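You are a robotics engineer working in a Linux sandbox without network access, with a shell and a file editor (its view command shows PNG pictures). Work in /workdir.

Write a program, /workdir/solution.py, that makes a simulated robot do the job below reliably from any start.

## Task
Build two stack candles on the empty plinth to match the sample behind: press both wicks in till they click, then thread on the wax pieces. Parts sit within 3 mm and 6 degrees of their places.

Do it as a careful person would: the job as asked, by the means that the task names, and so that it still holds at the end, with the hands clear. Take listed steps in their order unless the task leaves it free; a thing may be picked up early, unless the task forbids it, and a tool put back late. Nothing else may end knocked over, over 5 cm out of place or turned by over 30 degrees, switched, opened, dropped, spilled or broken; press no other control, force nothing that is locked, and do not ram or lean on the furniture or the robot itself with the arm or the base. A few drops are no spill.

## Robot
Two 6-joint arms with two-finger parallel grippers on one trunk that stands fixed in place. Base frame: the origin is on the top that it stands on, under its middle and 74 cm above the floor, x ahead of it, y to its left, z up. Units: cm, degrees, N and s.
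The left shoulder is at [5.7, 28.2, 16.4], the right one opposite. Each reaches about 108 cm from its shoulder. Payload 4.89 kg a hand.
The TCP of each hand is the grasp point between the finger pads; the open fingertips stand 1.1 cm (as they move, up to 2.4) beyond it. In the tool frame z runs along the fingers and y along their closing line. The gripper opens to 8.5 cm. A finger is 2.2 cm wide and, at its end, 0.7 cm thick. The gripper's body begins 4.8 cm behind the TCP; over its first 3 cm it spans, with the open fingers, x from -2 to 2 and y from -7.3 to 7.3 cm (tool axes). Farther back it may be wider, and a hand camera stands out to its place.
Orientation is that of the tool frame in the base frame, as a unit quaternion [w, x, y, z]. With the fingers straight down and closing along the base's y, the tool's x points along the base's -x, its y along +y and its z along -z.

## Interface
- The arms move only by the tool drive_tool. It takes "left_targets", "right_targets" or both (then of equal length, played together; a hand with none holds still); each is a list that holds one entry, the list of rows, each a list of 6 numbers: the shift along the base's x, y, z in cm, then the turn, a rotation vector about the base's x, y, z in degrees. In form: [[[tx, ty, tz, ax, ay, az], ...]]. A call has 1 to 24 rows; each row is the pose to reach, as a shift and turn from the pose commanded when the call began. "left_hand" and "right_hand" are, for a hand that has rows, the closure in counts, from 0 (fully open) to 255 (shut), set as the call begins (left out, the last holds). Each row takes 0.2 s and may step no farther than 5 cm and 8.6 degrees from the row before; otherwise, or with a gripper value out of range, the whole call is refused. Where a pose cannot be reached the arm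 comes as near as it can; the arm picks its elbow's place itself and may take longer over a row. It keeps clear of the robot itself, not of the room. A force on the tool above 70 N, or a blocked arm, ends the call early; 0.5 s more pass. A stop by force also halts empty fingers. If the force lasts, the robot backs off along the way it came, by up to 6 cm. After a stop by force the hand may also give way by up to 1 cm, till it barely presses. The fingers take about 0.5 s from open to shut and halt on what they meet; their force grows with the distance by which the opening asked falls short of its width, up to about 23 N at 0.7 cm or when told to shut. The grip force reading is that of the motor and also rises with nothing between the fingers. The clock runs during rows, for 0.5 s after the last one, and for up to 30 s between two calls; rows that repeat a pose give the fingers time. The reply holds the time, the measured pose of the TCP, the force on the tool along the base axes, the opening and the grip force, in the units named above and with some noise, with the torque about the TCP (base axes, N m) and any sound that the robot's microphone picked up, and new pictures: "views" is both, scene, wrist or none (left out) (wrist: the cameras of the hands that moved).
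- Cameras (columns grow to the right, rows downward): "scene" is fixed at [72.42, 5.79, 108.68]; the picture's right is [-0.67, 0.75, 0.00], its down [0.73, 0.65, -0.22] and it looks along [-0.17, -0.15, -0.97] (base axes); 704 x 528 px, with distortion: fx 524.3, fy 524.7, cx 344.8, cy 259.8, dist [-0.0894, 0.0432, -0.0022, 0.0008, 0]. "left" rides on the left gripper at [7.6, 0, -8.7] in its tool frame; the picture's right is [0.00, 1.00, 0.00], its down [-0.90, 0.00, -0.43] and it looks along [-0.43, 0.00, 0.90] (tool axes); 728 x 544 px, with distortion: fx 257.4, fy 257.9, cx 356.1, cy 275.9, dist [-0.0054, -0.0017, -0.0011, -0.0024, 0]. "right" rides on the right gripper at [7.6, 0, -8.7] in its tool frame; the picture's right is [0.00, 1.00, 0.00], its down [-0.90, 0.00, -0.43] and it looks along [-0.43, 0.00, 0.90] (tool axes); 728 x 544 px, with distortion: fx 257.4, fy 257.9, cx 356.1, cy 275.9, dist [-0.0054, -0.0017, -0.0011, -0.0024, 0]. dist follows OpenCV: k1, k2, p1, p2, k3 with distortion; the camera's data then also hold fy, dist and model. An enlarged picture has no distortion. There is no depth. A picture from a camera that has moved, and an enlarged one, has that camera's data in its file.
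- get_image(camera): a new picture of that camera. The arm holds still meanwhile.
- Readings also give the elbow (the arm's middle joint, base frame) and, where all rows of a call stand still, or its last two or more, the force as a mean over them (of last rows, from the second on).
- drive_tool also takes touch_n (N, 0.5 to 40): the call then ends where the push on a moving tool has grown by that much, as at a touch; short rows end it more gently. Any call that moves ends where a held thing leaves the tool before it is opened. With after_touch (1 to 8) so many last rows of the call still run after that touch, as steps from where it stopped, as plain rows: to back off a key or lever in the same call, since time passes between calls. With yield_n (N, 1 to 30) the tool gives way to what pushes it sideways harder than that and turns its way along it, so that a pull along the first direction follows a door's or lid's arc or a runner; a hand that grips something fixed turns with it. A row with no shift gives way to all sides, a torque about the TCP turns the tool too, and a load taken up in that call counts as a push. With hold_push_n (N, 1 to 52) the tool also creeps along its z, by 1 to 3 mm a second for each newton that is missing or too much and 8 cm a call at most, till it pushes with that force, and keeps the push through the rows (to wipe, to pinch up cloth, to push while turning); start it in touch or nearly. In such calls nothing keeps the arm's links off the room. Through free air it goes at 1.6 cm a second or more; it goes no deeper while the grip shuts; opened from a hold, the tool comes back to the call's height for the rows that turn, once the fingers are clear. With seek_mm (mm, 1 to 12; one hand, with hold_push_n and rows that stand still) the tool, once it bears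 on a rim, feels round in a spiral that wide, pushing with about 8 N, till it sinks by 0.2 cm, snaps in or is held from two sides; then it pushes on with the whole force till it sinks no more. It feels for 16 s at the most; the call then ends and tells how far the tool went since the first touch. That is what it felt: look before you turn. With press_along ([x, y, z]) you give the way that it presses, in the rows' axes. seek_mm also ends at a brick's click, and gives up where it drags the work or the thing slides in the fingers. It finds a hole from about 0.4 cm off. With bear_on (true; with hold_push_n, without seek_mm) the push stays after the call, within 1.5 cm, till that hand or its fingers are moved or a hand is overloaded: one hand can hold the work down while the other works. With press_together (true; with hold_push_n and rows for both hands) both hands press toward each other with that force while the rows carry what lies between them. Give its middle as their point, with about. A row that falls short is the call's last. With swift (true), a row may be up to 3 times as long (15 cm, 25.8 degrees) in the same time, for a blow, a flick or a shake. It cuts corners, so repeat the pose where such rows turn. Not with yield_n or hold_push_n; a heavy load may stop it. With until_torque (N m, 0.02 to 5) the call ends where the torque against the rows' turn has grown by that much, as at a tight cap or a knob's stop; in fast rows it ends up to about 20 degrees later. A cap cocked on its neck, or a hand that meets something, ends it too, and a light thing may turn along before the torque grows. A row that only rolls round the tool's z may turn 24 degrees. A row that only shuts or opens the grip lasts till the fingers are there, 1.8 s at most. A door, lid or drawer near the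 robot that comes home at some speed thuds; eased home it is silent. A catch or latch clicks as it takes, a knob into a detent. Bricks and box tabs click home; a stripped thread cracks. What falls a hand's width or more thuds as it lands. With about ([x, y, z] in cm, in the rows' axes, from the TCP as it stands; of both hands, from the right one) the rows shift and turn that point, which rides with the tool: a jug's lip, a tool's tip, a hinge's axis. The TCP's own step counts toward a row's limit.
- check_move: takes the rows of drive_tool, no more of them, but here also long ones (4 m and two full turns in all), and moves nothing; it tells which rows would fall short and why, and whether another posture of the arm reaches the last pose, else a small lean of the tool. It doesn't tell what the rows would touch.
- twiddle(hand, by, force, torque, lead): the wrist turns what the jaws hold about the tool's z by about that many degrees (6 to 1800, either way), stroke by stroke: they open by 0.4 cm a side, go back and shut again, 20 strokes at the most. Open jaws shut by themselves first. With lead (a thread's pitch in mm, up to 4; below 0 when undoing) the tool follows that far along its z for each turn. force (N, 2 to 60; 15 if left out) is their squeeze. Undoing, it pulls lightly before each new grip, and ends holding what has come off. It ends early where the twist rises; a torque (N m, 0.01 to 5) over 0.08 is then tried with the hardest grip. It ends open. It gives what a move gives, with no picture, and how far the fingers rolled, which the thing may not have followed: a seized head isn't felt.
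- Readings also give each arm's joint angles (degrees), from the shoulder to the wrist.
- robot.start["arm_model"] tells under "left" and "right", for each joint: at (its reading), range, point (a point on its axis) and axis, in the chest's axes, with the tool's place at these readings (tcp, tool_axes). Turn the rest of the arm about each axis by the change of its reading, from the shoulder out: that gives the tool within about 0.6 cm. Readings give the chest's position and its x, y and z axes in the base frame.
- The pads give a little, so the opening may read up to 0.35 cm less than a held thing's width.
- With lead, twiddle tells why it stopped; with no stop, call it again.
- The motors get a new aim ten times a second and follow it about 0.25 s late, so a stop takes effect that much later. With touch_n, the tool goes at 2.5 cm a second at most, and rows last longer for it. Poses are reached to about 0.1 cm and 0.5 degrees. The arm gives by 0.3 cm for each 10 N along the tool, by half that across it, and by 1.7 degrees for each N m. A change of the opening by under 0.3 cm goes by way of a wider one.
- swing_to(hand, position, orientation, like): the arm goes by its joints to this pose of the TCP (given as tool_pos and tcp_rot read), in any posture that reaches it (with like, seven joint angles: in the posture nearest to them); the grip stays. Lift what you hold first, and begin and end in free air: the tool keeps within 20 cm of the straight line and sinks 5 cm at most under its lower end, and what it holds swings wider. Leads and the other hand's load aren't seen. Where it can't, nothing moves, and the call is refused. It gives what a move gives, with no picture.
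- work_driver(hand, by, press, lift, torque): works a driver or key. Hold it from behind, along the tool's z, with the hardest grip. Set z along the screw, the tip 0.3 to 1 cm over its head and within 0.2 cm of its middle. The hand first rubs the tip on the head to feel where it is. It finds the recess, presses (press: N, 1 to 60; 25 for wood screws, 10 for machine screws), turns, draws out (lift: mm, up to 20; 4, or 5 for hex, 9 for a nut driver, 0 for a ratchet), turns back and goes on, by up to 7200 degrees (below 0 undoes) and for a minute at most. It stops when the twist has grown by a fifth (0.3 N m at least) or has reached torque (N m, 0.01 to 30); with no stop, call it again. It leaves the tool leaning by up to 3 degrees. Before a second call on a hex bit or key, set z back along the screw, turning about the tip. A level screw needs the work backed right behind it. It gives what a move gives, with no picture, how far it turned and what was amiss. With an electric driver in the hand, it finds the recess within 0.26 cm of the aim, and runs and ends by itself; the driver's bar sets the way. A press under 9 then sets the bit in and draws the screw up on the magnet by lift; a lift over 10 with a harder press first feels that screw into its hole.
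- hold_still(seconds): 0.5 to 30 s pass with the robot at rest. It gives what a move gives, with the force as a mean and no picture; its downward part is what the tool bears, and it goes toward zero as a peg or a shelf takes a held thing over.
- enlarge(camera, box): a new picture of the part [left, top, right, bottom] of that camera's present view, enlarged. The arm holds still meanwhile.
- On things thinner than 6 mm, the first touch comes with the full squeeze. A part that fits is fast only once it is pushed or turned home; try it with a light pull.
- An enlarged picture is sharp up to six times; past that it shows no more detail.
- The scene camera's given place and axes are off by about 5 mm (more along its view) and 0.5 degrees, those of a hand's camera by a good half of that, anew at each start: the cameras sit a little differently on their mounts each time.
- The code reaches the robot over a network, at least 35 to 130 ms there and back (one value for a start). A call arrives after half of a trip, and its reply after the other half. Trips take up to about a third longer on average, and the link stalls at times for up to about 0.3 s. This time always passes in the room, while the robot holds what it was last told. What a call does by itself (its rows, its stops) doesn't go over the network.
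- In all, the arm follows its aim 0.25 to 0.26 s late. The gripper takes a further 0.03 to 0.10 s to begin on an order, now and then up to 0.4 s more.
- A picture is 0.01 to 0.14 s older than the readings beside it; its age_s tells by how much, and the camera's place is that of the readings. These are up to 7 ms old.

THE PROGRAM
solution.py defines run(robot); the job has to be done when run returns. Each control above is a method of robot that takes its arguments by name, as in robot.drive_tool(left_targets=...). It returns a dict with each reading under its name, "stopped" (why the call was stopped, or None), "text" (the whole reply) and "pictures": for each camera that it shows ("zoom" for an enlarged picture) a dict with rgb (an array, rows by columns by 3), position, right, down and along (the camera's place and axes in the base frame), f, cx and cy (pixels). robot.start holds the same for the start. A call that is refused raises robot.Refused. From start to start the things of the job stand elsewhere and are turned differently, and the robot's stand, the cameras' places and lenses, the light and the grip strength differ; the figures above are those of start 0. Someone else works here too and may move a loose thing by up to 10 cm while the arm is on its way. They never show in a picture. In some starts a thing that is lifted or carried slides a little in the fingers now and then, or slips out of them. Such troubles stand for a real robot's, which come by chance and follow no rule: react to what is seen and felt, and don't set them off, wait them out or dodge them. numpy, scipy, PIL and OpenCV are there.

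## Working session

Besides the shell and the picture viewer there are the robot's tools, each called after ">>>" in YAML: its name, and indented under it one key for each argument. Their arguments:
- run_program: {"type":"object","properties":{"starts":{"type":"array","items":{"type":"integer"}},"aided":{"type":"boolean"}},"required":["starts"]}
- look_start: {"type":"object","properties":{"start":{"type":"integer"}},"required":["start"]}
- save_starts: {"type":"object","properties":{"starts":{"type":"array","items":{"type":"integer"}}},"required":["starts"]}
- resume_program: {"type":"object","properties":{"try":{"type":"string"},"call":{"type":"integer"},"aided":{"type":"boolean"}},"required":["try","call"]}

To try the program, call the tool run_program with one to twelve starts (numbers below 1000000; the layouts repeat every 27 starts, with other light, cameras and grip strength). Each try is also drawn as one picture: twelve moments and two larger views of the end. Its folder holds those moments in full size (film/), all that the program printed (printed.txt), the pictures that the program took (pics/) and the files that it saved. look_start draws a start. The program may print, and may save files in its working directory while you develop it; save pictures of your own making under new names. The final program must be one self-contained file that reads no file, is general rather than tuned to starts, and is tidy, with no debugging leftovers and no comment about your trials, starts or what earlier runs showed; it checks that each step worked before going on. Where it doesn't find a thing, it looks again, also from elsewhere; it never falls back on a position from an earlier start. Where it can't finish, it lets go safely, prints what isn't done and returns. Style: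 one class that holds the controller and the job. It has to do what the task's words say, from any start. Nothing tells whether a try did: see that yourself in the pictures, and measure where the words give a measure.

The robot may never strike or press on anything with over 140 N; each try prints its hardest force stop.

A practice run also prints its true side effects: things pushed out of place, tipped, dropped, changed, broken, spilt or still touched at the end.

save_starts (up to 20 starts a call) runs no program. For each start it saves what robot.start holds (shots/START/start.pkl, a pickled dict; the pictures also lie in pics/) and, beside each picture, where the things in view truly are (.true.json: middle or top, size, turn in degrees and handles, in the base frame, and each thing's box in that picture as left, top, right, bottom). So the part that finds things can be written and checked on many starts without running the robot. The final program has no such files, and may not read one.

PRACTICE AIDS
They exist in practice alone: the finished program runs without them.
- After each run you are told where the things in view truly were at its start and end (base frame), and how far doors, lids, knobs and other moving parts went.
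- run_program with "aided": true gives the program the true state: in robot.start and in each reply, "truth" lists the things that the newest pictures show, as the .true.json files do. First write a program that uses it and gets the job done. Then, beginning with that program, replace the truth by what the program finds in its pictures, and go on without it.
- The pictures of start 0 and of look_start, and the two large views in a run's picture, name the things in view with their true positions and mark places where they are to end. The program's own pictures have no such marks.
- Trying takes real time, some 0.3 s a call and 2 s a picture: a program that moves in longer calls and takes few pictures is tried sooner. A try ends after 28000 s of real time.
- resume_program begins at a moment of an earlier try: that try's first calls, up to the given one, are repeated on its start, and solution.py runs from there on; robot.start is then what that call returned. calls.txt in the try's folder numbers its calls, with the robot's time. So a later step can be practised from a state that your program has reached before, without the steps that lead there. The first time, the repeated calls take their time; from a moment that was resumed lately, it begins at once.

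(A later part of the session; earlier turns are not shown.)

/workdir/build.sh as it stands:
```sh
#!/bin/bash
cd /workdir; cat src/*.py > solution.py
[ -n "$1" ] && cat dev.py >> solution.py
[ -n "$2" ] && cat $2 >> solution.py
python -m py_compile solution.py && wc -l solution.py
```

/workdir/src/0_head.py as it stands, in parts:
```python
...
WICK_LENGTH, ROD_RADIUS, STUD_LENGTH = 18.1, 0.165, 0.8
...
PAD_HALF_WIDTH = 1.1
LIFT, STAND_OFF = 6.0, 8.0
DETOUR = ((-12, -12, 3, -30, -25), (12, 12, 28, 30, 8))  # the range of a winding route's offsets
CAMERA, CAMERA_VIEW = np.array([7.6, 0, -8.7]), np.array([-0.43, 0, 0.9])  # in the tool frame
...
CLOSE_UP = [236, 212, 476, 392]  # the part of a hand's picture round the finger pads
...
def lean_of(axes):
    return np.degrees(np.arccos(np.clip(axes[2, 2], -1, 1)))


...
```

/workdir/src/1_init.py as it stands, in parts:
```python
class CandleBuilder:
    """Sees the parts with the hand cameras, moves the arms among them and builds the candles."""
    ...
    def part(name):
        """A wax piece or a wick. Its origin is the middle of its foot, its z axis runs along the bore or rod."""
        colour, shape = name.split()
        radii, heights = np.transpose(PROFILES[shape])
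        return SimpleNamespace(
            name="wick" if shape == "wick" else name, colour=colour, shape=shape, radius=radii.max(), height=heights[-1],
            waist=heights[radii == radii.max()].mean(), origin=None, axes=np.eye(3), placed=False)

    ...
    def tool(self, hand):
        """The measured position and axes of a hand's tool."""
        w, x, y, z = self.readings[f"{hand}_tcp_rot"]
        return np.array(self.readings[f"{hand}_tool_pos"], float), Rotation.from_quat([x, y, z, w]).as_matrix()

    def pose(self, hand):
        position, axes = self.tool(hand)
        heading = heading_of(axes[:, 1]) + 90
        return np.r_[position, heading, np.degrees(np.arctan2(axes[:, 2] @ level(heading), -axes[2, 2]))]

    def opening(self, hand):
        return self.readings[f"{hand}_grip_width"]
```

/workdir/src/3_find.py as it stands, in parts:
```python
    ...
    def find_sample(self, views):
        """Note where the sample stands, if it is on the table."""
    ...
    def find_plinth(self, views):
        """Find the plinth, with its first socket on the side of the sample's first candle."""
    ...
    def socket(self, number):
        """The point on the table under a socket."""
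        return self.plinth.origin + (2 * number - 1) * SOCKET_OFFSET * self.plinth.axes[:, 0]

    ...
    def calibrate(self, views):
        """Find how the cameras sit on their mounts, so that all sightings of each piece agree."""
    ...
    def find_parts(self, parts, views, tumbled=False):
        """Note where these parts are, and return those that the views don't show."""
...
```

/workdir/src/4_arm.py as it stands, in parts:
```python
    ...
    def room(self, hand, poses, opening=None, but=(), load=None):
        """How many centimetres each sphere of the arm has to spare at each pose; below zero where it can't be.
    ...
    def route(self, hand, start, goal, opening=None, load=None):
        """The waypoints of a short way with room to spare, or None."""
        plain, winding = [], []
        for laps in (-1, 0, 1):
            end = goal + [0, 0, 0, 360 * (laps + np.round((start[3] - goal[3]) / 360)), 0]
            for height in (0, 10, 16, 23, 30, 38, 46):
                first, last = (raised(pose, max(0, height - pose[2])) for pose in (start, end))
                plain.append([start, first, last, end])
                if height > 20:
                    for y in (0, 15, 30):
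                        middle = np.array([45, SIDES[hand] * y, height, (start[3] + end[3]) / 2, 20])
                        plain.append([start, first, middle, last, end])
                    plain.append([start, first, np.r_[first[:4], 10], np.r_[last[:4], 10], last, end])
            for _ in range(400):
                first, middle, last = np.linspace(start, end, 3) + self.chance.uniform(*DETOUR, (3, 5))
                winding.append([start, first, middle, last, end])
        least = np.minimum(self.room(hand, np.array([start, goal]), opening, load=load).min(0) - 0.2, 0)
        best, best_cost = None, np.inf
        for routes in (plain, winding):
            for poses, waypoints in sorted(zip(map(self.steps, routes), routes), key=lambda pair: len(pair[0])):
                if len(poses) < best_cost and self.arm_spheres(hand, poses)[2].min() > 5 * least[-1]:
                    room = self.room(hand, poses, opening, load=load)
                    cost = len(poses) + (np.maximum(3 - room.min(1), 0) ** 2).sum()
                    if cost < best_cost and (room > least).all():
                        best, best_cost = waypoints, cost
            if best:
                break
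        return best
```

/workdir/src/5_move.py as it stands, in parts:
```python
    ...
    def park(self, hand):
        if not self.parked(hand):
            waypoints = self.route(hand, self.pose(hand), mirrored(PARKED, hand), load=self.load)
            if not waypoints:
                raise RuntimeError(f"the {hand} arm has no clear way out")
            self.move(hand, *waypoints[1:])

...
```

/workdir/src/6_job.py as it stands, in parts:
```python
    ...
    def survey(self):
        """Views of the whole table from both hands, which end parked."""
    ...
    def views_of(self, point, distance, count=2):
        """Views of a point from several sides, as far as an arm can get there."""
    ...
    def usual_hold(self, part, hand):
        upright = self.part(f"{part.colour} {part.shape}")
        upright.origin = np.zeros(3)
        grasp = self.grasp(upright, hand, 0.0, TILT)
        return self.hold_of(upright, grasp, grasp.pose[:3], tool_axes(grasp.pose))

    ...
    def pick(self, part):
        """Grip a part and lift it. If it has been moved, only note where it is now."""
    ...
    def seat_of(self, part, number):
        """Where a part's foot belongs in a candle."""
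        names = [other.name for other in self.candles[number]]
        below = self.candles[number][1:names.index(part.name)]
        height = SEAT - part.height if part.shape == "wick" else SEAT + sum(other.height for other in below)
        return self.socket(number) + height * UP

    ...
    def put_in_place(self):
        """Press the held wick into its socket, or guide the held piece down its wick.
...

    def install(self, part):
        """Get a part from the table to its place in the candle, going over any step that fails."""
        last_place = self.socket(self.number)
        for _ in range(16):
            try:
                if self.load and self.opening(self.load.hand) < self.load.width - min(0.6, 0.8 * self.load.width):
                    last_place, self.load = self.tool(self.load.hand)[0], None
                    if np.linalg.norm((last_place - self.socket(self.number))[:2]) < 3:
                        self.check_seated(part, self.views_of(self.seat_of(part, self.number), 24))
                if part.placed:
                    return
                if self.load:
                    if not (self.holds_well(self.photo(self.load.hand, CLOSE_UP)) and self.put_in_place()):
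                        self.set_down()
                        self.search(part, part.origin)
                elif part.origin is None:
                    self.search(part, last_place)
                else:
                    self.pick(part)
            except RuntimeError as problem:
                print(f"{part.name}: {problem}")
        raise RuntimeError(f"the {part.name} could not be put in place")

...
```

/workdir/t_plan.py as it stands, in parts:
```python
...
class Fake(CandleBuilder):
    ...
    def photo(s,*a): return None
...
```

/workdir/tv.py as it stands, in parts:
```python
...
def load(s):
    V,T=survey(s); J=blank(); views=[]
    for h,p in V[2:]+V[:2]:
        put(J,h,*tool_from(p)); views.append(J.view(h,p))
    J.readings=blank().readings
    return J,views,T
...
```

```bash
cd /workdir && python - <<'E'
def sub(p,old,new):
    s=open(p).read(); assert s.count(old)==1,(p,old,s.count(old)); open(p,'w').write(s.replace(old,new))
sub('src/4_arm.py','''cost = len(poses) + (np.maximum(3 - room.min(1), 0) ** 2).sum()''','''cost = len(poses) + (np.maximum(3 - room.min(1), 0) ** 2).sum() + 3 * (poses[:, 2] < CRUISE).sum()''')
sub('src/4_arm.py','for height in (0, 10, 16, 23, 30, 38, 46):','for height in (0, 12, 18, 24, 30, 38, 46):')
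sub('src/0_head.py','LIFT, STAND_OFF = 6.0, 8.0\n','LIFT, STAND_OFF, CRUISE = 6.0, 8.0, 22.5\n')
s=open('src/6_job.py').read()
old=s[s.index('    def install(self, part):'):]
new='''    def notice_loss(self, part):
        """If the part has left the fingers, find out where it went."""
        if self.load and self.opening(self.load.hand) < self.load.width - min(0.6, 0.8 * self.load.width):
            place, self.load = self.tool(self.load.hand)[0], None
            if np.linalg.norm((place - self.socket(self.number))[:2]) < 3:
                self.check_seated(part, self.views_of(self.seat_of(part, self.number), 24))
            if not part.placed:
                self.search(part, place)

    def install(self, part):
        """Get a part from the table to its place in the candle, going over any step that fails."""
        for _ in range(16):
            try:
                self.notice_loss(part)
                if part.placed:
                    return
                if self.load:
                    if not (self.holds_well(self.photo(self.load.hand, CLOSE_UP)) and self.put_in_place()):
                        self.set_down()
                        self.search(part, part.origin)
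                elif part.origin is None:
                    self.search(part, self.socket(self.number))
                else:
                    self.pick(part)
            except RuntimeError as problem:
                print(f"{part.name}: {problem}")
        if self.load:
            self.set_down()

    def build(self):
        """Put in both wicks, then the pieces from the lowest up, and look the candles over."""
        views = self.survey()
        self.calibrate(views)
        self.find_sample(views)
        if not self.find_plinth(views):
            self.search_plinth()
        self.find_parts(self.find_parts(self.parts, views), views, tumbled=True)
        steps = [(candle[:count], part, number)
                 for number, candle in enumerate(self.candles) for count, part in enumerate(candle)]
        for below, part, self.number in sorted(steps, key=lambda step: self.seat_of(*step[1:])[2]):
            if all(other.placed for other in below):
                self.install(part)
            for _ in range(4):
                if part.placed and not self.clicked[self.number]:
                    self.press_again(part)
        for self.number, candle in enumerate(self.candles):
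            if candle[-1].placed:
                self.check_seated(candle[-1], self.views_of(self.seat_of(candle[-1], self.number), 24))

    def run(self):
        for step in (self.build, lambda: self.park("left"), lambda: self.park("right")):
            try:
                step()
            except RuntimeError as problem:
                print(f"Stopped: {problem}")
        for number, candle in enumerate(self.candles):
            undone = [f"{part.name} not in place" for part in candle if not part.placed]
            undone += ["wick not clicked"] * (not self.clicked[number])
            print(f"Candle {number + 1}: {', '.join(undone) or 'done'}")


def run(robot):
    CandleBuilder(robot).run()
'''
open('src/6_job.py','w').write(s.replace(old,new))
E
cat > dev.py <<'E'


import pickle, time
class Dev(CandleBuilder):
    def __init__(s, robot):
        super().__init__(robot); s.f = open("log.txt", "w"); s.n = 0; s.truth = robot.start.get("truth"); s.dump = []; s.sounds = ""; s.t0 = time.time(); s.fits = []
    def say(s, *a):
        print(f"[{s.n}|{s.readings['time']:.0f}]", *a, file=s.f, flush=True)
    def ask(s, c, **a):
        r = super().ask(c, **a); s.n += 1
        if r.get("truth"): s.truth = r["truth"]
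        if r.get("heard"): s.say("   heard", r["heard"]); s.sounds += "".join(w[0] for w in re.findall("snap|click|pop|thud", str(r["heard"])))
        if r.get("stopped") and "as was asked" not in r["stopped"]: s.say("   STOPPED", r["stopped"]); s.sounds += "X"
        if "touch_n" in a and (r.get("stopped") or a["touch_n"] < 3):
            h = [k[:-8] for k in a if k.endswith("_targets")][0]; s.say("   touch", a["touch_n"], bool(r.get("stopped")), r[h + "_tool_pos"], r[h + "_ft_force"], r[h + "_grip_width"])
        return r
    def view(s, hand, picture):
        v = super().view(hand, picture); v.n = s.n; return v
    def fit(s, *a, **k):
        r = super().fit(*a, **k); s.fits = s.fits[-5:] + [r]; return r
    def true(s, part, near):
        c = [t for t in s.truth or [] if (("wick" in t["name"]) if part.shape == "wick" else t["name"] == f"{part.colour} wax {part.shape}")]
        return min(c, key=lambda t: np.linalg.norm(t["centre"] - near)) if c else None
    def err(s, part, origin, axes):
        c = origin + axes[:, 2] * (WICK_LENGTH if part.shape == "wick" else part.height) / 2; t = s.true(part, c)
        return f"err {(c - t['centre']).round(2)} tilt {lean_of(axes):.1f}/{t['tilt']}" if t else f"at {origin.round(2)} lean {lean_of(axes):.1f}"
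    def install(s, part):
        s.say("==", part.name, s.number); s.sounds += "|"; super().install(part)
    def ranked_grasps(s, part):
        r = super().ranked_grasps(part)
        s.say(" grasp", part.origin.round(1), *([r[0].hand, r[0].usual, r[0].pose[3:].round(), "room %.1f" % s.room(r[0].hand, s.steps([r[0].high, r[0].near, r[0].pose]), r[0].opening, [part]).min()] if r else ["NONE"])); return r
    def still_there(s, part, hand):
        b = part.origin; r = super().still_there(part, hand)
        s.say(" look", r, "moved", (part.origin - b).round(2), s.err(part, part.origin, part.axes), f"score {part.fit.score:.2f}")
        if not r: s.sounds += "M"
        return r
    def search(s, part, near):
        s.say(" search", near.round(1)); s.sounds += "S"; super().search(part, near); s.say(" found", part.origin.round(1), s.err(part, part.origin, part.axes), f"score {part.fit.score:.2f}")
    def search_plinth(s):
        s.say(" search plinth"); s.sounds += "L"; super().search_plinth(); s.say(" plinth", s.plinth.origin.round(2))
    def set_down(s):
        s.say(" set down"); s.sounds += "D"; super().set_down()
    def press_again(s, part):
        s.say(" press again"); s.sounds += "P"; super().press_again(part)
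    def press(s, hand):
        n = s.n; super().press(hand)
        if s.n > n: s.say(" pressed", s.n - n, s.pose(hand)[2].round(2), s.readings[hand + "_ft_force"], s.readings[hand + "_ft_torque"])
    def holds_well(s, view):
        l = s.load; before = l.origin.copy(), l.axes.copy(); r = super().holds_well(view)
        if not l.usual: return r
        f = s.hold_fit; u = s.usual_hold(l.part, l.hand)
        d = (l.origin - u.origin) @ u.axes; a = np.degrees(l.axes[:, 2] @ u.axes)
        s.say(" hold", r, "d", d.round(2), "lean", a[:2].round(1), f"o {f.outline:.2f} h {f.hole:.2f} r {f.rod:.2f} w {s.opening(l.hand)}", s.err(l.part, f.origin, f.axes))
        s.dump.append(("hold", view.n, l.hand, l.part.colour + " " + l.part.shape, view.tool, s.opening(l.hand), before, f, dict(s.mounts))); return r
    def measure_seat(s, part, views):
        r = super().measure_seat(part, views); f = s.fits[-1]
        t = [t for t in s.truth or [] if "wick" in t["name"] and np.linalg.norm((t["centre"] - f.origin)[:2]) < 1.5]
        s.say(" target", f.origin.round(2), "off", (f.origin - s.socket(s.number))[:2].round(2), f"lean {lean_of(f.axes):.1f} h {f.hole:.2f} r {f.rod:.2f}", "heading", round(s.pose(s.load.hand)[3]), [(k["centre"], k["tilt"]) for k in t])
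        s.dump.append(("target", [v.n for v in views], s.load.hand, part.shape, [v.tool for v in views], s.opening(s.load.hand), s.socket(s.number), f, dict(s.mounts))); return r
    def align(s, load, place):
        n = s.n; super().align(load, place); p, R = s.tool(load.hand)
        s.say(" align", s.n - n, (p + R @ (load.origin + load.axes[:, 2] * load.part.height / 2) - place)[:2].round(2), p, f"lean {lean_of(R @ load.axes):.1f}")
    def let_go(s):
        s.sounds += "."; p, R = s.tool(s.load.hand); s.say(" let go at", (p + R @ s.load.origin - s.seat_of(s.load.part, s.number)).round(2)); super().let_go()
    def check_seated(s, part, views):
        super().check_seated(part, views); s.say(" seated", part.placed, f"{s.seat_share:.2f}", s.err(part, s.seat_of(part, s.number), np.eye(3)))
    def run(s):
        try: super().run()
        finally:
            pickle.dump(s.dump, open("dump.pkl", "wb")); print(s.sounds, s.n, "calls", round(s.readings["time"]), "s", round(time.time() - s.t0), "real")


def run(robot):
    Dev(robot).run()
E
./build.sh dev; OMP_NUM_THREADS=1 python t_plan.py "[27,34]"
```

```text
1230 solution.py
0 ok rrrrrrrlllllrr grasp [0.8 1.6 1.7] seat [2.7 2.8 3.4] route 0.3 1399 rows 13s
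7 ok rlllllllllllll grasp [1.2 1.9 2. ] seat [0.5 0.8 0.9] route 1.6 1418 rows 13s
```

>>> run_program:
  starts: [0,1,2]
  aided: true

```text
start 0: the program ran to its end; ended at 636 s after 386 calls; force stops 0; side effects: none; picture: runs/019_start0/film.png
truly, at the start (base frame, cm): candle plinth middle [32.5, -5.8, 1.0], turned 83.0 degrees; green wax disc middle [37.6, -23.0, 0.8], turned -1.0 degrees; pink wax ball middle [47.0, -5.6, 1.7], turned -9.0 degrees; yellow wax spindle middle [54.5, -19.5, 1.2], turned 60.0 degrees; purple wax drum middle [28.1, -43.8, 1.4], turned -6.0 degrees; orange wax cone middle [51.1, 19.4, 1.4], turned 15.0 degrees; cream wax dome middle [63.4, -19.3, 1.0], turned 113.0 degrees; orange wax drum middle [53.8, -10.3, 1.4], turned -155.0 degrees; pink wax spindle middle [49.3, -44.4, 1.2], turned -61.0 degrees; blue wax disc middle [45.9, 32.5, 0.8], turned -121.0 degrees; green wax cone middle [60.2, -35.5, 1.4], turned -108.0 degrees; yellow wax ball middle [44.9, -18.6, 1.7], turned -138.0 degrees; purple wax dome middle [32.4, 19.6, 1.0], turned 118.0 degrees; brass footed wick middle [36.1, -29.1, 9.1], turned 89.0 degrees; brass footed wick middle [23.8, 10.9, 9.1], turned 50.0 degrees
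truly, at the end (base frame, cm): candle plinth middle [32.6, -5.7, 1.0], turned 83.0 degrees; green wax disc middle [32.0, -10.7, 3.7], turned 29.0 degrees; pink wax ball middle [32.1, -10.7, 6.2], turned -8.0 degrees; yellow wax spindle middle [32.0, -10.8, 9.1], turned 58.0 degrees; purple wax drum middle [32.0, -10.7, 11.7], turned -42.0 degrees; orange wax cone middle [32.0, -10.8, 14.5], turned 16.0 degrees; cream wax dome middle [32.0, -10.8, 16.9], turned 125.0 degrees; orange wax drum middle [33.2, -0.7, 4.3], turned -155.0 degrees; pink wax spindle middle [33.1, -0.8, 6.9], turned -61.0 degrees; blue wax disc middle [33.2, -0.8, 8.9], turned -108.0 degrees; green wax cone middle [33.2, -0.8, 11.1], turned -112.0 degrees; yellow wax ball middle [33.2, -0.8, 14.2], turned -122.0 degrees; purple wax dome middle [33.1, -0.8, 16.9], turned 121.0 degrees; brass footed wick middle [32.0, -10.7, 10.3], turned 11.0 degrees; brass footed wick middle [33.1, -0.8, 10.3], turned 50.0 degrees
wick: stopped in row 8 (right hand): the held thing left the tool; the commanded pose is now the measured one
orange drum: stopped in row 2 (right hand): the held thing left the tool; the commanded pose is now the measured one
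Candle 1: done
Candle 2: done
|s.|tXSs.|SXSps.|.|.|ps.|ps.|.|ps.|ps.|ps.|ps.|.|p.Ps 386 calls 636 s 607 real

start 1: the program ran to its end; ended at 1093 s after 573 calls; force stops 0; side effects: none; picture: runs/019_start1/film.png
truly, at the start (base frame, cm): candle plinth middle [34.0, -12.8, 1.0], turned 85.0 degrees; green wax disc middle [53.6, -9.0, 0.8], turned -78.0 degrees; pink wax ball middle [33.0, 35.5, 1.7], turned 96.0 degrees; yellow wax spindle middle [54.1, 13.1, 1.2], turned 159.0 degrees; purple wax drum middle [30.0, -40.8, 1.4], turned -151.0 degrees; orange wax cone middle [51.4, 30.1, 1.4], turned -58.0 degrees; cream wax dome middle [46.8, 6.0, 1.0], turned 149.0 degrees; orange wax drum middle [59.4, 33.0, 1.4], turned 160.0 degrees; pink wax spindle middle [42.5, -40.4, 1.2], turned 158.0 degrees; blue wax disc middle [60.5, 21.0, 0.8], turned 6.0 degrees; green wax cone middle [54.5, -24.5, 1.4], turned 92.0 degrees; yellow wax ball middle [49.7, -33.4, 1.7], turned -169.0 degrees; purple wax dome middle [42.9, 17.5, 1.0], turned 13.0 degrees; brass footed wick middle [46.5, -24.5, 9.1], turned 85.0 degrees; brass footed wick middle [37.2, 10.0, 9.1], turned -140.0 degrees
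truly, at the end (base frame, cm): candle plinth middle [34.0, -12.8, 1.0], turned 85.0 degrees; green wax disc middle [33.5, -17.8, 3.7], turned -79.0 degrees; pink wax ball middle [33.6, -17.8, 6.2], turned 96.0 degrees; yellow wax spindle middle [33.5, -17.8, 9.1], turned 159.0 degrees; purple wax drum middle [33.5, -17.7, 11.7], turned 179.0 degrees; orange wax cone middle [54.2, -5.9, 1.4], turned 41.0 degrees; cream wax dome middle [46.8, 6.0, 1.0], turned 149.0 degrees; orange wax drum middle [34.5, -7.9, 4.3], turned 161.0 degrees; pink wax spindle middle [34.5, -7.8, 6.9], turned 160.0 degrees; blue wax disc middle [34.6, -7.8, 8.9], turned 82.0 degrees; green wax cone middle [34.4, -7.8, 11.1], turned -22.0 degrees; yellow wax ball middle [34.5, -7.8, 14.2], turned -170.0 degrees; purple wax dome middle [34.6, -7.8, 16.9], turned 13.0 degrees; brass footed wick middle [34.5, -7.8, 10.3], turned 39.0 degrees; brass footed wick middle [33.5, -17.8, 10.3], turned -125.0 degrees
Candle 1: orange cone not in place, cream dome not in place
Candle 2: done
|s.|s.|ps.|ps.|.|ps.|ps.|.|D.Sp.PPs|ps.|ps.|D.SD.SD.SD.SD.SD.SD.SD.S|ps. 573 calls 1093 s 957 real

start 2: the program ran to its end; ended at 846 s after 528 calls; force stops 0; side effects: none; picture: runs/019_start2/film.png
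truly, at the start (base frame, cm): candle plinth middle [30.0, -13.1, 1.0], turned 90.0 degrees; green wax disc middle [52.2, -32.8, 0.8], turned 26.0 degrees; pink wax ball middle [31.5, 27.5, 1.7], turned -8.0 degrees; yellow wax spindle middle [54.6, -1.4, 1.2], turned 127.0 degrees; purple wax drum middle [43.2, -37.9, 1.4], turned -132.0 degrees; orange wax cone middle [45.3, 21.5, 1.4], turned 125.0 degrees; cream wax dome middle [54.9, 6.7, 1.0], turned -30.0 degrees; orange wax drum middle [41.8, -10.0, 1.4], turned -175.0 degrees; pink wax spindle middle [51.0, -19.5, 1.2], turned 83.0 degrees; blue wax disc middle [44.7, 7.8, 0.8], turned 135.0 degrees; green wax cone middle [43.2, -21.0, 1.4], turned 110.0 degrees; yellow wax ball middle [51.3, -10.7, 1.7], turned 15.0 degrees; purple wax dome middle [54.7, 21.1, 1.0], turned 95.0 degrees; brass footed wick middle [36.2, -28.8, 9.1], turned 67.0 degrees; brass footed wick middle [35.4, 6.5, 9.1], turned -73.0 degrees
truly, at the end (base frame, cm): candle plinth middle [30.0, -13.2, 1.0], turned 90.0 degrees; green wax disc middle [29.9, -18.2, 3.7], turned -17.0 degrees; pink wax ball middle [30.0, -18.2, 6.2], turned 7.0 degrees; yellow wax spindle middle [30.1, -18.1, 9.1], turned 128.0 degrees; purple wax drum middle [30.1, -18.2, 11.7], turned -147.0 degrees; orange wax cone middle [30.0, -18.2, 14.5], turned 85.0 degrees; cream wax dome middle [30.0, -18.3, 16.9], turned -31.0 degrees; orange wax drum middle [30.0, -8.1, 4.3], turned 171.0 degrees; pink wax spindle middle [29.9, -8.2, 6.9], turned 114.0 degrees; blue wax disc middle [30.0, -8.1, 8.9], turned 90.0 degrees; green wax cone middle [30.0, -8.1, 11.1], turned 113.0 degrees; yellow wax ball middle [30.0, -8.2, 14.2], turned 16.0 degrees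; purple wax dome middle [29.9, -8.2, 16.9], turned 101.0 degrees; brass footed wick middle [30.0, -8.2, 10.3], turned 37.0 degrees; brass footed wick middle [30.0, -18.2, 10.3], turned -58.0 degrees
Candle 1: done
Candle 2: done
|s.|s.|ps.|ps.|ps.|Mps.|ps.|ps.|p.s|ps.|ps.|D.SD.SD.SD.SD.SD.Sp.Ps|ps.|ps. 528 calls 846 s 816 real
```

```bash
cd /workdir && cut -c1-170 runs/019_start1/log.txt | head -150
```

```text
[14|17] == wick 0
[14|17]  grasp [37.2 10.  -0. ] left True [210.  50.] room 2.6
[17|27]  look True moved [-0.09  0.11  0.  ] err [-0.08  0.08 -0.05] tilt 0.0/0 score 0.93
[19|29]  look True moved [-0.14 -0.06 -0.  ] err [-0.22  0.02 -0.05] tilt 0.0/0 score 0.68
[23|36]  hold True d [-0.17 -0.13 -0.12] lean [-0.3  0.5] o 0.79 h 0.00 r 0.76 w 3.71 err [ 0.01  0.13 -0.19] tilt 0.5/1
[27|41]  hold True d [-0.18 -0.17 -0.07] lean [-0.3  0.4] o 0.77 h 0.00 r 0.76 w 3.71 err [-0.1   0.14 -0.17] tilt 0.2/0
[27|41]  target [ 33.5  -17.63  -0.05] off [-0.06  0.15] lean 0.0 h 0.86 r 0.00 heading 225 []
[29|43]  align 1 [-0.01  0.03] [ 34.22 -17.08   6.28] lean 0.2
[31|46]    touch 2.5 True [34.12, -17.19, 5.04] [0.7, 1.1, -0.7] 3.71
[40|54]    heard snap
[40|54]  pressed 9 4.41 [0.0, 0.6, 0.4] [-0.08, -0.11, 0.01]
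[40|54]  let go at [-0.11  0.14 -0.12]
[43|56]  seated True 0.92 err [ 0.06  0.02 -0.05] tilt 0.0/0
[43|56] == wick 1
[43|56]  grasp [ 46.5 -24.6  -0. ] left True [285.  50.] room 2.0
[45|62]  look True moved [-0.15  0.1   0.  ] err [-0.14  0.02 -0.05] tilt 0.0/0 score 0.85
[47|63]  look True moved [-0.06  0.08 -0.  ] err [-0.2   0.1  -0.05] tilt 0.0/0 score 0.75
[51|71]  hold True d [-0.02 -0.15 -0.12] lean [ 0. -0.] o 0.71 h 0.00 r 0.77 w 3.8 err [-0.27  0.13 -0.18] tilt 0.1/0
[55|75]  hold True d [ 0.05 -0.18 -0.17] lean [-0. -0.] o 0.74 h 0.00 r 0.75 w 3.8 err [-0.08  0.16 -0.16] tilt 0.3/0
[55|75]  target [34.36 -7.65 -0.06] off [-0.12  0.17] lean 0.0 h 0.87 r 0.00 heading 240 []
[57|78]  align 1 [0.   0.03] [35.09 -6.72  6.33] lean 0.2
[59|82]    touch 2.5 True [35.15, -6.74, 5.04] [0.8, -0.4, -0.4] 3.8
[67|88]    heard snap
[67|88]  pressed 8 4.45 [-1.9, 0.6, -0.2] [-0.07, -0.07, 0.02]
[67|88]  let go at [-0.11  0.17 -0.17]
[70|90]  seated True 0.95 err [-0.02 -0.02 -0.05] tilt 0.0/0
[70|90] == green disc 0
[70|90]  grasp [53.7 -9.   0. ] right True [165.  50.] room 4.0
[75|102]  look True moved [-0.12  0.02 -0.  ] err [-0.06 -0.03  0.  ] tilt 0.0/0 score 0.77
[79|110]  hold True d [-0.05 -0.03  0.05] lean [-0.1  0.1] o 0.73 h 0.83 r 0.00 w 5.39 err [0.02 0.   0.03] tilt 0.3/0
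[83|115]  hold True d [-0.02 -0.03 -0.05] lean [-0.9  0.2] o 0.73 h 0.77 r 0.00 w 5.39 err [-0.07  0.02 -0.07] tilt 0.6/1
[83|115]  target [ 33.51 -17.75  19.3 ] off [-0.05  0.02] lean 0.0 h 0.00 r 0.92 heading 165 [([33.5, -17.8, 10.3], 0)]
[84|116]  align 0 [-0.03 -0.01] [ 34.26 -18.    23.19] lean 0.2
[85|124]    heard pop
[86|128]    heard snap
[86|128]    touch 2.5 True [34.3, -17.99, 5.37] [0.5, -0.4, 0.6] 5.39
[86|128]  let go at [-0.04  0.03 -0.03]
[89|131]  seated True 0.96 err [ 0.06  0.02 -0.  ] tilt 0.0/0
[89|131] == orange drum 1
[89|131]  grasp [59.4 33.   0. ] left True [180.  50.] room 3.9
[92|140]  look True moved [-0.04  0.02 -0.  ] err [-0.01  0.06  0.  ] tilt 0.0/0 score 0.79
[96|147]  hold True d [ 0.04 -0.07 -0.24] lean [-2.1 -0.1] o 0.50 h 0.84 r 0.00 w 3.79 err [-0.1   0.11 -0.37] tilt 2.0/0
[101|154]  hold True d [ 0.   -0.09 -0.12] lean [-1.8  0.3] o 0.63 h 0.78 r 0.00 w 3.79 err [-0.    0.08 -0.2 ] tilt 0.4/2
[101|154]  target [34.5  -7.73 19.3 ] off [0.02 0.09] lean 0.0 h 0.00 r 0.92 heading 180 [([34.5, -7.8, 10.3], 0)]
[102|156]  align 0 [0.01 0.  ] [35.52 -7.81 23.38] lean 0.2
[103|163]    heard pop
[104|168]    touch 2.5 True [35.51, -7.86, 5.67] [-0.2, -0.3, 1.1] 3.79
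[105|168]    heard snap
[105|168]  pressed 1 5.56 [-2.6, -0.5, -0.6] [-0.01, 0.06, -0.03]
[105|168]  let go at [ 0.03  0.04 -0.13]
[108|171]  seated True 0.93 err [-0.12  0.08  0.  ] tilt 0.0/0
[108|171] == pink ball 0
[108|171]  grasp [33.1 35.6 -0. ] right True [150.  50.] room 3.7
[114|185]  look True moved [-0.09 -0.06  0.  ] err [-0.    0.03  0.  ] tilt 0.0/0 score 0.88
[118|192]  hold True d [ 0.   -0.01 -0.12] lean [0.1 0.2] o 0.85 h 0.81 r 0.00 w 4.14 err [-0.05 -0.    0.11] tilt 0.1/0
[123|201]  hold True d [-0.02 -0.   -0.15] lean [0.1 0.3] o 0.85 h 0.76 r 0.00 w 4.14 err [-0.01 -0.02  0.04] tilt 0.3/0
[123|201]  target [ 33.52 -17.74  19.3 ] off [-0.04  0.04] lean 0.0 h 0.00 r 0.92 heading 150 [([33.5, -17.8, 10.3], 0)]
[134|210]  align 10 [0.08 0.05] [ 34.48 -18.2   23.26] lean 0.4
[136|221]    touch 2.5 True [34.46, -18.28, 7.32] [1.2, 0.7, 0.1] 4.14
[136|221]  let go at [0.02 0.01 0.08]
[139|223]  seated True 0.96 err [-0.04  0.02 -0.  ] tilt 0.0/0
[139|223] == pink spindle 1
[139|223]  grasp [ 42.6 -40.4  -0. ] right True [195.  50.] room 0.8
[142|228]  look True moved [-0.04  0.03  0.  ] err [ 0.02  0.02 -0.  ] tilt 0.0/0 score 0.83
[146|235]  hold True d [-0.01 -0.02 -0.08] lean [ 0.8 -1.5] o 0.88 h 0.76 r 0.00 w 4.75 err [ 0.01 -0.01 -0.08] tilt 1.6/2
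[151|242]  hold True d [-0.04  0.03 -0.07] lean [ 0.8 -1.8] o 0.75 h 0.77 r 0.00 w 4.75 err [-0.01 -0.   -0.08] tilt 1.8/2
[151|242]  target [34.52 -7.78 19.3 ] off [0.05 0.04] lean 0.0 h 0.00 r 0.92 heading 195 [([34.5, -7.8, 10.3], 0)]
[161|252]  align 9 [ 0.02 -0.03] [35.45 -7.57 23.1 ] lean 1.8
[162|258]    heard pop
[163|262]    heard snap
[163|262]    touch 2.5 True [35.47, -7.56, 8.28] [-0.8, -0.1, 1.5] 4.75
[163|262]  let go at [ 0.1  -0.01  0.02]
[166|264]  seated True 0.96 err [-0.12 -0.02  0.  ] tilt 0.0/0
[166|264] == yellow spindle 0
[166|264]  grasp [54.1 13.1 -0. ] right True [135.  50.] room 3.2
[168|268]  look True moved [-0.12  0.01 -0.  ] err [-0.12  0.06 -0.  ] tilt 0.0/0 score 0.82
[172|275]  hold True d [0.05 0.01 0.  ] lean [ 0.5 -0.2] o 0.89 h 0.81 r 0.00 w 4.97 err [-0.09  0.03 -0.06] tilt 0.6/0
[176|281]  hold True d [ 0.07  0.02 -0.02] lean [ 0.4 -0. ] o 0.88 h 0.74 r 0.00 w 4.97 err [-0.04  0.04 -0.09] tilt 0.1/0
[176|281]  target [ 33.52 -17.77  19.3 ] off [-0.04  0.01] lean 0.0 h 0.00 r 0.92 heading 135 [([33.5, -17.8, 10.3], 0)]
[177|283]  align 0 [-0.01 -0.  ] [ 34.24 -18.49  22.99] lean 0.1
[178|288]    heard pop
[179|292]    heard snap
[179|292]    touch 2.5 True [34.17, -18.45, 10.37] [0.2, 0.2, 0.3] 4.97
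[179|292]  let go at [-0.13  0.04 -0.04]
[182|295]  seated True 0.96 err [ 0.06  0.02 -0.  ] tilt 0.0/0
[182|295] == blue disc 1
[182|295]  grasp [60.6 21.1  0. ] right True [135.  50.] room 4.0
[186|303]  look True moved [-0.19 -0.04 -0.  ] err [-0.1   0.11  0.  ] tilt 0.0/0 score 0.75
[190|310]  hold True d [0.06 0.01 0.18] lean [ 0.  -0.1] o 0.72 h 0.83 r 0.00 w 5.5 err [-0.08  0.05  0.12] tilt 0.1/0
[195|318]  hold True d [-0.04 -0.04  0.2 ] lean [ 0.1 -0.1] o 0.82 h 0.78 r 0.00 w 5.5 err [0.05 0.1  0.08] tilt 0.3/0
[195|318]  target [34.55 -7.74 19.3 ] off [0.07 0.08] lean 0.0 h 0.00 r 0.92 heading 210 [([34.5, -7.8, 10.3], 0)]
[196|319]  align 0 [-0.01  0.01] [35.27 -7.36 22.86] lean 0.3
[198|328]    touch 2.5 True [35.34, -7.35, 10.48] [0.0, -0.5, 0.4] 5.5
[198|328]  let go at [0.13 0.09 0.13]
[201|330]  seated True 0.96 err [-0.12 -0.02  0.  ] tilt 0.0/0
[201|330] == green cone 1
[201|330]  grasp [ 54.6 -24.5  -0. ] right True [210.  50.] room 4.1
[204|335]  look True moved [-0.05  0.01  0.  ] err [ 0.02  0.01 -0.  ] tilt 0.0/0 score 0.89
[208|342]  hold False d [-0.02 -0.02 -0.96] lean [ 2.7 -0.1] o 0.46 h 0.53 r 0.00 w 4.31 err [ 0.   -0.02 -0.91] tilt 2.5/0
[208|342]  set down
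[211|355]    touch 2 True [54.31, -6.88, 2.68] [-0.2, -0.4, -0.4] 4.29
[211|355]  let go at [ 19.85   2.1  -10.49]
[213|357]  search [54.3 -5.7 -0.8]
[225|383]  found [54.3 -5.7 -0. ] err [-0.04  0.05 -0.  ] tilt 0.0/0 score 0.74
[225|383]  grasp [54.3 -5.7 -0. ] right True [270.  50.] room 4.1
[228|391]  look True moved [ 0.15 -0.05  0.  ] err [ 0.11  0.   -0.  ] tilt 0.0/0 score 0.89
[232|398]  hold True d [ 0.15 -0.01 -0.56] lean [ 2.6 -0.2] o 0.38 h 0.67 r 0.00 w 4.29 err [ 0.01 -0.04 -0.57] tilt 2.8/0
[236|404]  hold True d [ 0.14  0.01 -0.73] lean [3.9 0. ] o 0.44 h 0.63 r 0.00 w 4.29 err [ 0.04 -0.09 -0.76] tilt 1.2/3
[236|404]  target [34.52 -7.71 19.3 ] off [0.04 0.11] lean 0.0 h 0.00 r 0.92 heading 270 [([34.5, -7.8, 10.3], 0)]
[247|414]  align 10 [0.02 0.06] [34.54 -6.28 23.78] lean 0.2
[248|418]    heard pop
[249|423]    touch 2.5 True [34.52, -6.39, 12.32] [-0.6, -0.9, -0.8] 4.29
[255|428]  pressed 6 12.18 [0.9, 0.7, 10.4] [-0.07, -0.11, 0.01]
[255|428]  let go at [ 0.07  0.07 -0.73]
[258|431]  seated True 0.96 err [-0.02 -0.12  0.  ] tilt 0.0/0
[258|431]  press again
[266|443]  pressed 5 12.18 [-0.8, -2.1, 13.6] [-0.16, -0.1, -0.01]
[268|445]  press again
[272|453]    heard snap
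[272|453]  pressed 1 12.19 [1.2, -1.3, 3.1] [-0.08, -0.03, -0.01]
[274|455] == purple drum 0
[274|455]  grasp [ 30.  -40.8  -0. ] right True [195.  50.] room 3.9
[278|463]  look True moved [-0.04  0.05  0.  ] err [0.01 0.02 0.  ] tilt 0.0/0 score 0.79
[282|470]  hold True d [ 0.05 -0.05  0.23] lean [-0.4 -0. ] o 0.57 h 0.84 r 0.00 w 3.78 err [0.04 0.02 0.07] tilt 0.3/0
[286|476]  hold True d [0.01 0.   0.2 ] lean [-0.1  0.1] o 0.54 h 0.79 r 0.00 w 3.78 err [-0.03  0.01  0.13] tilt 0.5/0
[286|476]  target [ 33.53 -17.76  19.3 ] off [-0.04  0.02] lean 0.0 h 0.00 r 0.92 heading 165 [([33.5, -17.8, 10.3], 0)]
[293|483]  align 6 [-0.02 -0.  ] [ 34.58 -18.04  23.12] lean 0.2
[294|487]    heard pop
[295|491]    heard snap
[295|491]    touch 2.5 True [34.58, -18.0, 12.88] [-0.1, -0.6, 0.6] 3.78
[295|491]  let go at [-0.06  0.06  0.14]
[298|493]  seated True 0.96 err [ 0.06 -0.08 -0.  ] tilt 0.0/0
[298|493] == yellow ball 1
[298|493]  grasp [ 49.7 -33.4  -0. ] right True [180.  50.] room 4.1
[301|498]  look True moved [-0.02  0.03  0.  ] err [-0.01  0.02  0.  ] tilt 0.0/0 score 0.88
[305|505]  hold True d [ 0.09 -0.02 -0.02] lean [-0.3  0.5] o 0.74 h 0.79 r 0.00 w 4.08 err [-0.05 -0.04  0.09] tilt 0.3/0
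[309|511]  hold True d [ 0.12 -0.05 -0.02] lean [-0.3  0.6] o 0.62 h 0.77 r 0.00 w 4.08 err [0.02 0.05 0.  ] tilt 0.9/1
[309|511]  target [34.52 -7.79 19.3 ] off [0.04 0.03] lean 0.0 h 0.00 r 0.92 heading 180 [([34.5, -7.8, 10.3], 0)]
[311|513]  align 1 [-0.   -0.02] [35.66 -7.85 23.21] lean 0.8
[312|517]    heard pop
[313|520]    heard snap
[313|520]    touch 2.5 True [35.59, -7.82, 15.18] [-0.4, -0.3, 0.8] 4.08
[313|520]  let go at [-0.03  0.05  0.06]
[316|523]  seated True 0.96 err [-0.02 -0.02  0.  ] tilt 0.0/0
[316|523] == orange cone 0
[316|523]  grasp [51.5 30.2 -0. ] right True [135.  50.] room 4.1
[319|529]  look True moved [-0.13 -0.01  0.  ] err [-0.02  0.09 -0.  ] tilt 0.0/0 score 0.88
[323|536]  hold True d [ 0.05 -0.   -0.33] lean [ 2.6 -0.2] o 0.40 h 0.72 r 0.00 w 4.39 err [-0.16  0.1  -0.56] tilt 2.7/0
[328|544]  hold False d [ 0.09 -0.02 -0.88] lean [4.8 0.3] o 0.39 h 0.62 r 0.00 w 4.39 err [-0.19  0.2  -0.98] tilt 2.2/3
[328|544]  set down
```

```bash
cd /workdir && grep -h "hold\|==" runs/019_start1/log.txt | tail -22 | cut -c1-150; echo; grep -h "hold\|==" runs/019_start2/log.txt | cut -c1-150
```

```text
[305|505]  hold True d [ 0.09 -0.02 -0.02] lean [-0.3  0.5] o 0.74 h 0.79 r 0.00 w 4.08 err [-0.05 -0.04  0.09] tilt 0.3/0
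[309|511]  hold True d [ 0.12 -0.05 -0.02] lean [-0.3  0.6] o 0.62 h 0.77 r 0.00 w 4.08 err [0.02 0.05 0.  ] tilt 0.9/1
[316|523] == orange cone 0
[323|536]  hold True d [ 0.05 -0.   -0.33] lean [ 2.6 -0.2] o 0.40 h 0.72 r 0.00 w 4.39 err [-0.16  0.1  -0.56] tilt 2.7/0
[328|544]  hold False d [ 0.09 -0.02 -0.88] lean [4.8 0.3] o 0.39 h 0.62 r 0.00 w 4.39 err [-0.19  0.2  -0.98] tilt 2.2/3
[352|602]  hold True d [ 0.05  0.06 -0.63] lean [ 2.8 -1. ] o 0.41 h 0.68 r 0.00 w 4.29 err [-0.13  0.11 -0.64] tilt 3.1/0
[356|608]  hold False d [-0.02 -0.01 -1.12] lean [ 5.3 -0.1] o 0.37 h 0.61 r 0.00 w 4.29 err [-0.18  0.19 -1.07] tilt 2.5/3
[380|666]  hold True d [ 0.15  0.11 -0.68] lean [ 2.9 -1. ] o 0.43 h 0.64 r 0.00 w 4.18 err [-0.1   0.05 -0.71] tilt 3.2/0
[384|671]  hold False d [ 0.15  0.05 -1.02] lean [ 5.  -0.1] o 0.43 h 0.59 r 0.00 w 4.18 err [-0.23  0.14 -1.08] tilt 2.1/3
[408|730]  hold True d [ 0.11  0.09 -0.47] lean [ 2.8 -1. ] o 0.39 h 0.68 r 0.00 w 4.22 err [-0.08  0.14 -0.65] tilt 2.9/0
[412|736]  hold False d [ 0.05  0.01 -0.94] lean [5.3 0.2] o 0.39 h 0.61 r 0.00 w 4.22 err [-0.2   0.13 -1.07] tilt 2.7/3
[437|796]  hold True d [-0.1   0.03 -0.44] lean [1.9 0.1] o 0.40 h 0.74 r 0.00 w 4.28 err [-0.1   0.1  -0.29] tilt 1.9/0
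[441|802]  hold False d [-0.13 -0.04 -0.94] lean [4.2 0.7] o 0.35 h 0.63 r 0.00 w 4.28 err [-0.12  0.1  -0.81] tilt 2.4/2
[466|862]  hold True d [-0.04  0.03 -0.43] lean [ 2.2 -0.7] o 0.39 h 0.74 r 0.00 w 4.37 err [-0.1   0.09 -0.43] tilt 2.3/0
[470|867]  hold False d [-0.07  0.03 -1.2 ] lean [ 5.1 -0.8] o 0.34 h 0.62 r 0.00 w 4.37 err [-0.18  0.15 -1.16] tilt 3.1/2
[495|929]  hold True d [-0.04  0.04 -0.2 ] lean [1.1 0.4] o 0.36 h 0.77 r 0.00 w 4.38 err [-0.14  0.03 -0.13] tilt 1.2/0
[499|934]  hold False d [-0.03  0.12 -1.66] lean [2.1 0.2] o 0.40 h 0.37 r 0.00 w 4.38 err [-0.19  0.1  -1.61] tilt 1.1/1
[524|996]  hold True d [ 0.07  0.12 -0.73] lean [ 3.9 -2. ] o 0.44 h 0.66 r 0.00 w 4.37 err [-0.11  0.09 -0.76] tilt 4.5/0
[528|1001]  hold False d [ 0.04  0.03 -0.93] lean [ 5.  -0.9] o 0.41 h 0.60 r 0.00 w 4.37 err [-0.16  0.17 -0.91] tilt 1.3/4
[545|1042] == purple dome 1
[554|1064]  hold True d [-0.06 -0.07  0.16] lean [ 0.6 -0.4] o 0.88 h 0.70 r 0.00 w 3.19 err [0.01 0.12 0.04] tilt 0.8/0
[558|1070]  hold True d [-0.06 -0.1   0.16] lean [ 1.2 -0.5] o 0.86 h 0.78 r 0.00 w 3.19 err [ 0.04  0.14 -0.  ] tilt 0.8/0

[14|16] == wick 1
[23|35]  hold True d [ 0.14  0.11 -0.26] lean [ 0. -0.] o 0.71 h 0.00 r 0.76 w 3.75 err [ 0.02 -0.14 -0.18] tilt 0.1/0
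[27|39]  hold True d [ 0.07  0.06 -0.22] lean [0. 0.] o 0.73 h 0.00 r 0.75 w 3.75 err [ 0.09 -0.14 -0.18] tilt 0.3/0
[44|55] == wick 0
[52|68]  hold True d [ 0.11  0.05 -0.3 ] lean [0.1 0. ] o 0.78 h 0.00 r 0.76 w 3.73 err [ 0.01 -0.14 -0.25] tilt 0.1/0
[56|72]  hold True d [ 0.11  0.06 -0.2 ] lean [ 0.1 -0. ] o 0.73 h 0.00 r 0.70 w 3.73 err [-0.01 -0.11 -0.14] tilt 0.3/0
[74|89] == orange drum 1
[81|105]  hold True d [ 0.15  0.01 -0.13] lean [-1.7  0.3] o 0.58 h 0.80 r 0.00 w 3.76 err [ 0.03 -0.07 -0.22] tilt 1.6/0
[85|110]  hold True d [ 0.16  0.03 -0.16] lean [-2.3  1.1] o 0.51 h 0.78 r 0.00 w 3.76 err [ 0.01 -0.13 -0.25] tilt 1.3/2
[101|134] == green disc 0
[109|148]  hold True d [0.25 0.07 0.12] lean [ 0.2 -0.3] o 0.76 h 0.80 r 0.00 w 5.37 err [ 0.14 -0.09  0.07] tilt 0.2/0
[113|154]  hold True d [0.19 0.03 0.11] lean [ 0.3 -0.2] o 0.78 h 0.70 r 0.00 w 5.37 err [ 0.12 -0.22  0.06] tilt 0.4/1
[120|170] == pink ball 0
[128|184]  hold True d [ 0.13  0.04 -0.04] lean [-0.5 -0.1] o 0.83 h 0.86 r 0.00 w 4.11 err [ 0.07 -0.19  0.01] tilt 0.5/0
[133|192]  hold True d [ 0.15  0.08 -0.05] lean [-0.4 -0.1] o 0.83 h 0.79 r 0.00 w 4.11 err [ 0.07 -0.18  0.04] tilt 0.1/0
[141|208] == pink spindle 1
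[150|221]  hold True d [ 0.1   0.11 -0.12] lean [0.2 0.8] o 0.88 h 0.82 r 0.00 w 4.9 err [ 0.13 -0.12 -0.09] tilt 0.6/1
[154|227]  hold True d [ 0.11  0.12 -0.13] lean [0.2 1. ] o 0.78 h 0.80 r 0.00 w 4.9 err [ 0.1  -0.11 -0.11] tilt 1.2/1
[166|246] == yellow spindle 0
[172|257]  hold True d [ 0.12  0.1  -0.11] lean [ 0.3 -0.2] o 0.89 h 0.84 r 0.00 w 4.8 err [ 0.07 -0.14 -0.14] tilt 0.5/0
[176|262]  hold True d [ 0.14  0.1  -0.11] lean [ 0.4 -0.2] o 0.87 h 0.72 r 0.00 w 4.8 err [ 0.11 -0.14 -0.09] tilt 0.3/0
[192|284] == blue disc 1
[200|300]  hold True d [0.14 0.01 0.04] lean [0.2 0.1] o 0.75 h 0.73 r 0.00 w 5.46 err [-0.03  0.03  0.03] tilt 0.1/0
[204|306]  hold True d [0.11 0.08 0.06] lean [0.4 0.1] o 0.81 h 0.85 r 0.00 w 5.46 err [0.13 0.02 0.01] tilt 0.5/0
[215|322] == green cone 1
[223|336]  hold True d [ 0.09  0.07 -0.53] lean [3.2 0.2] o 0.53 h 0.70 r 0.00 w 4.33 err [ 0.07 -0.14 -0.55] tilt 3.0/0
[227|342]  hold True d [0.11 0.08 0.03] lean [ 0.5 -0.6] o 0.67 h 0.82 r 0.00 w 4.33 err [ 0.14 -0.13  0.01] tilt 2.9/3
[249|367] == purple drum 0
[257|381]  hold True d [0.06 0.13 0.18] lean [0.2 0.3] o 0.57 h 0.72 r 0.00 w 3.76 err [ 0.2  -0.13  0.08] tilt 0.4/0
[261|386]  hold True d [0.04 0.09 0.24] lean [ 0.1 -0.1] o 0.61 h 0.80 r 0.00 w 3.76 err [ 0.16 -0.09  0.08] tilt 0.0/0
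[277|406] == yellow ball 1
[284|417]  hold True d [ 0.11  0.1  -0.1 ] lean [-0.2  0.3] o 0.79 h 0.79 r 0.00 w 4.1 err [ 0.12 -0.15 -0.09] tilt 0.3/0
[288|422]  hold True d [ 0.11  0.1  -0.07] lean [-0.2  0.3] o 0.76 h 0.80 r 0.00 w 4.1 err [ 0.15 -0.09  0.01] tilt 0.2/0
[297|437] == orange cone 0
[303|449]  hold True d [ 0.04  0.14 -0.61] lean [2.7 0.1] o 0.39 h 0.76 r 0.00 w 4.3 err [-0.02 -0.12 -0.65] tilt 2.8/0
[308|456]  hold False d [-0.03  0.15 -1.03] lean [ 5.3 -0.1] o 0.47 h 0.64 r 0.00 w 4.3 err [-0.1  -0.1  -1.13] tilt 2.6/3
[329|499]  hold True d [ 0.24  0.12 -0.73] lean [ 3.3 -0.7] o 0.56 h 0.74 r 0.00 w 4.18 err [-0.03 -0.13 -0.72] tilt 3.7/0
[333|504]  hold False d [ 0.25  0.16 -1.05] lean [ 5.1 -0.6] o 0.46 h 0.68 r 0.00 w 4.18 err [-0.14 -0.11 -1.01] tilt 1.7/4
[355|548]  hold False d [ 0.16  0.1  -0.86] lean [ 3.6 -0.7] o 0.55 h 0.72 r 0.00 w 4.16 err [-0.06 -0.09 -0.76] tilt 3.8/0
[375|585]  hold False d [ 0.07  0.11 -0.87] lean [ 4.9 -1.2] o 0.47 h 0.74 r 0.00 w 4.26 err [-0.09 -0.11 -0.92] tilt 5.3/0
[397|631]  hold True d [ 0.11  0.05 -0.74] lean [ 3.7 -0. ] o 0.49 h 0.75 r 0.00 w 4.27 err [ 0.04 -0.03 -0.74] tilt 4.0/0
[401|636]  hold False d [ 0.1   0.05 -0.84] lean [3.7 0.3] o 0.45 h 0.76 r 0.00 w 4.27 err [-0.03 -0.09 -0.85] tilt 0.4/4
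[423|680]  hold True d [-0.04  0.09 -0.73] lean [ 4.8 -0.9] o 0.48 h 0.76 r 0.00 w 4.3 err [ 0.03 -0.08 -0.7 ] tilt 4.9/0
[427|686]  hold False d [ 0.03  0.08 -0.93] lean [ 4.6 -0.6] o 0.49 h 0.76 r 0.00 w 4.3 err [-0.16 -0.1  -0.92] tilt 0.8/5
[449|730]  hold True d [ 0.03  0.09 -0.79] lean [ 4.6 -0.8] o 0.45 h 0.73 r 0.00 w 4.32 err [-0.05 -0.13 -0.83] tilt 4.7/0
[453|735]  hold True d [ 0.03  0.08 -0.76] lean [ 4. -1.] o 0.45 h 0.76 r 0.00 w 4.32 err [-0.07 -0.07 -0.72] tilt 1.4/5
[473|765] == purple dome 1
[481|781]  hold True d [-0.05 -0.02  0.14] lean [ 1.  -1.4] o 0.87 h 0.74 r 0.00 w 3.11 err [ 0.15 -0.02  0.16] tilt 1.5/1
[485|787]  hold True d [-0.06 -0.01  0.14] lean [ 1.5 -1.3] o 0.87 h 0.81 r 0.00 w 3.11 err [0.19 0.02 0.11] tilt 1.4/1
[501|804] == cream dome 0
[507|815]  hold True d [0.03 0.03 0.17] lean [ 1.2 -0.3] o 0.87 h 0.81 r 0.00 w 3.04 err [0.17 0.05 0.2 ] tilt 1.1/0
[511|821]  hold True d [ 0.03 -0.02  0.14] lean [ 1.1 -0.6] o 0.84 h 0.74 r 0.00 w 3.04 err [0.15 0.05 0.14] tilt 0.6/1
```

```bash
cd /workdir && python td.py runs/019_start1 "[208,236,323,328,96,101,282,286]"
```

```text
(no output)
```

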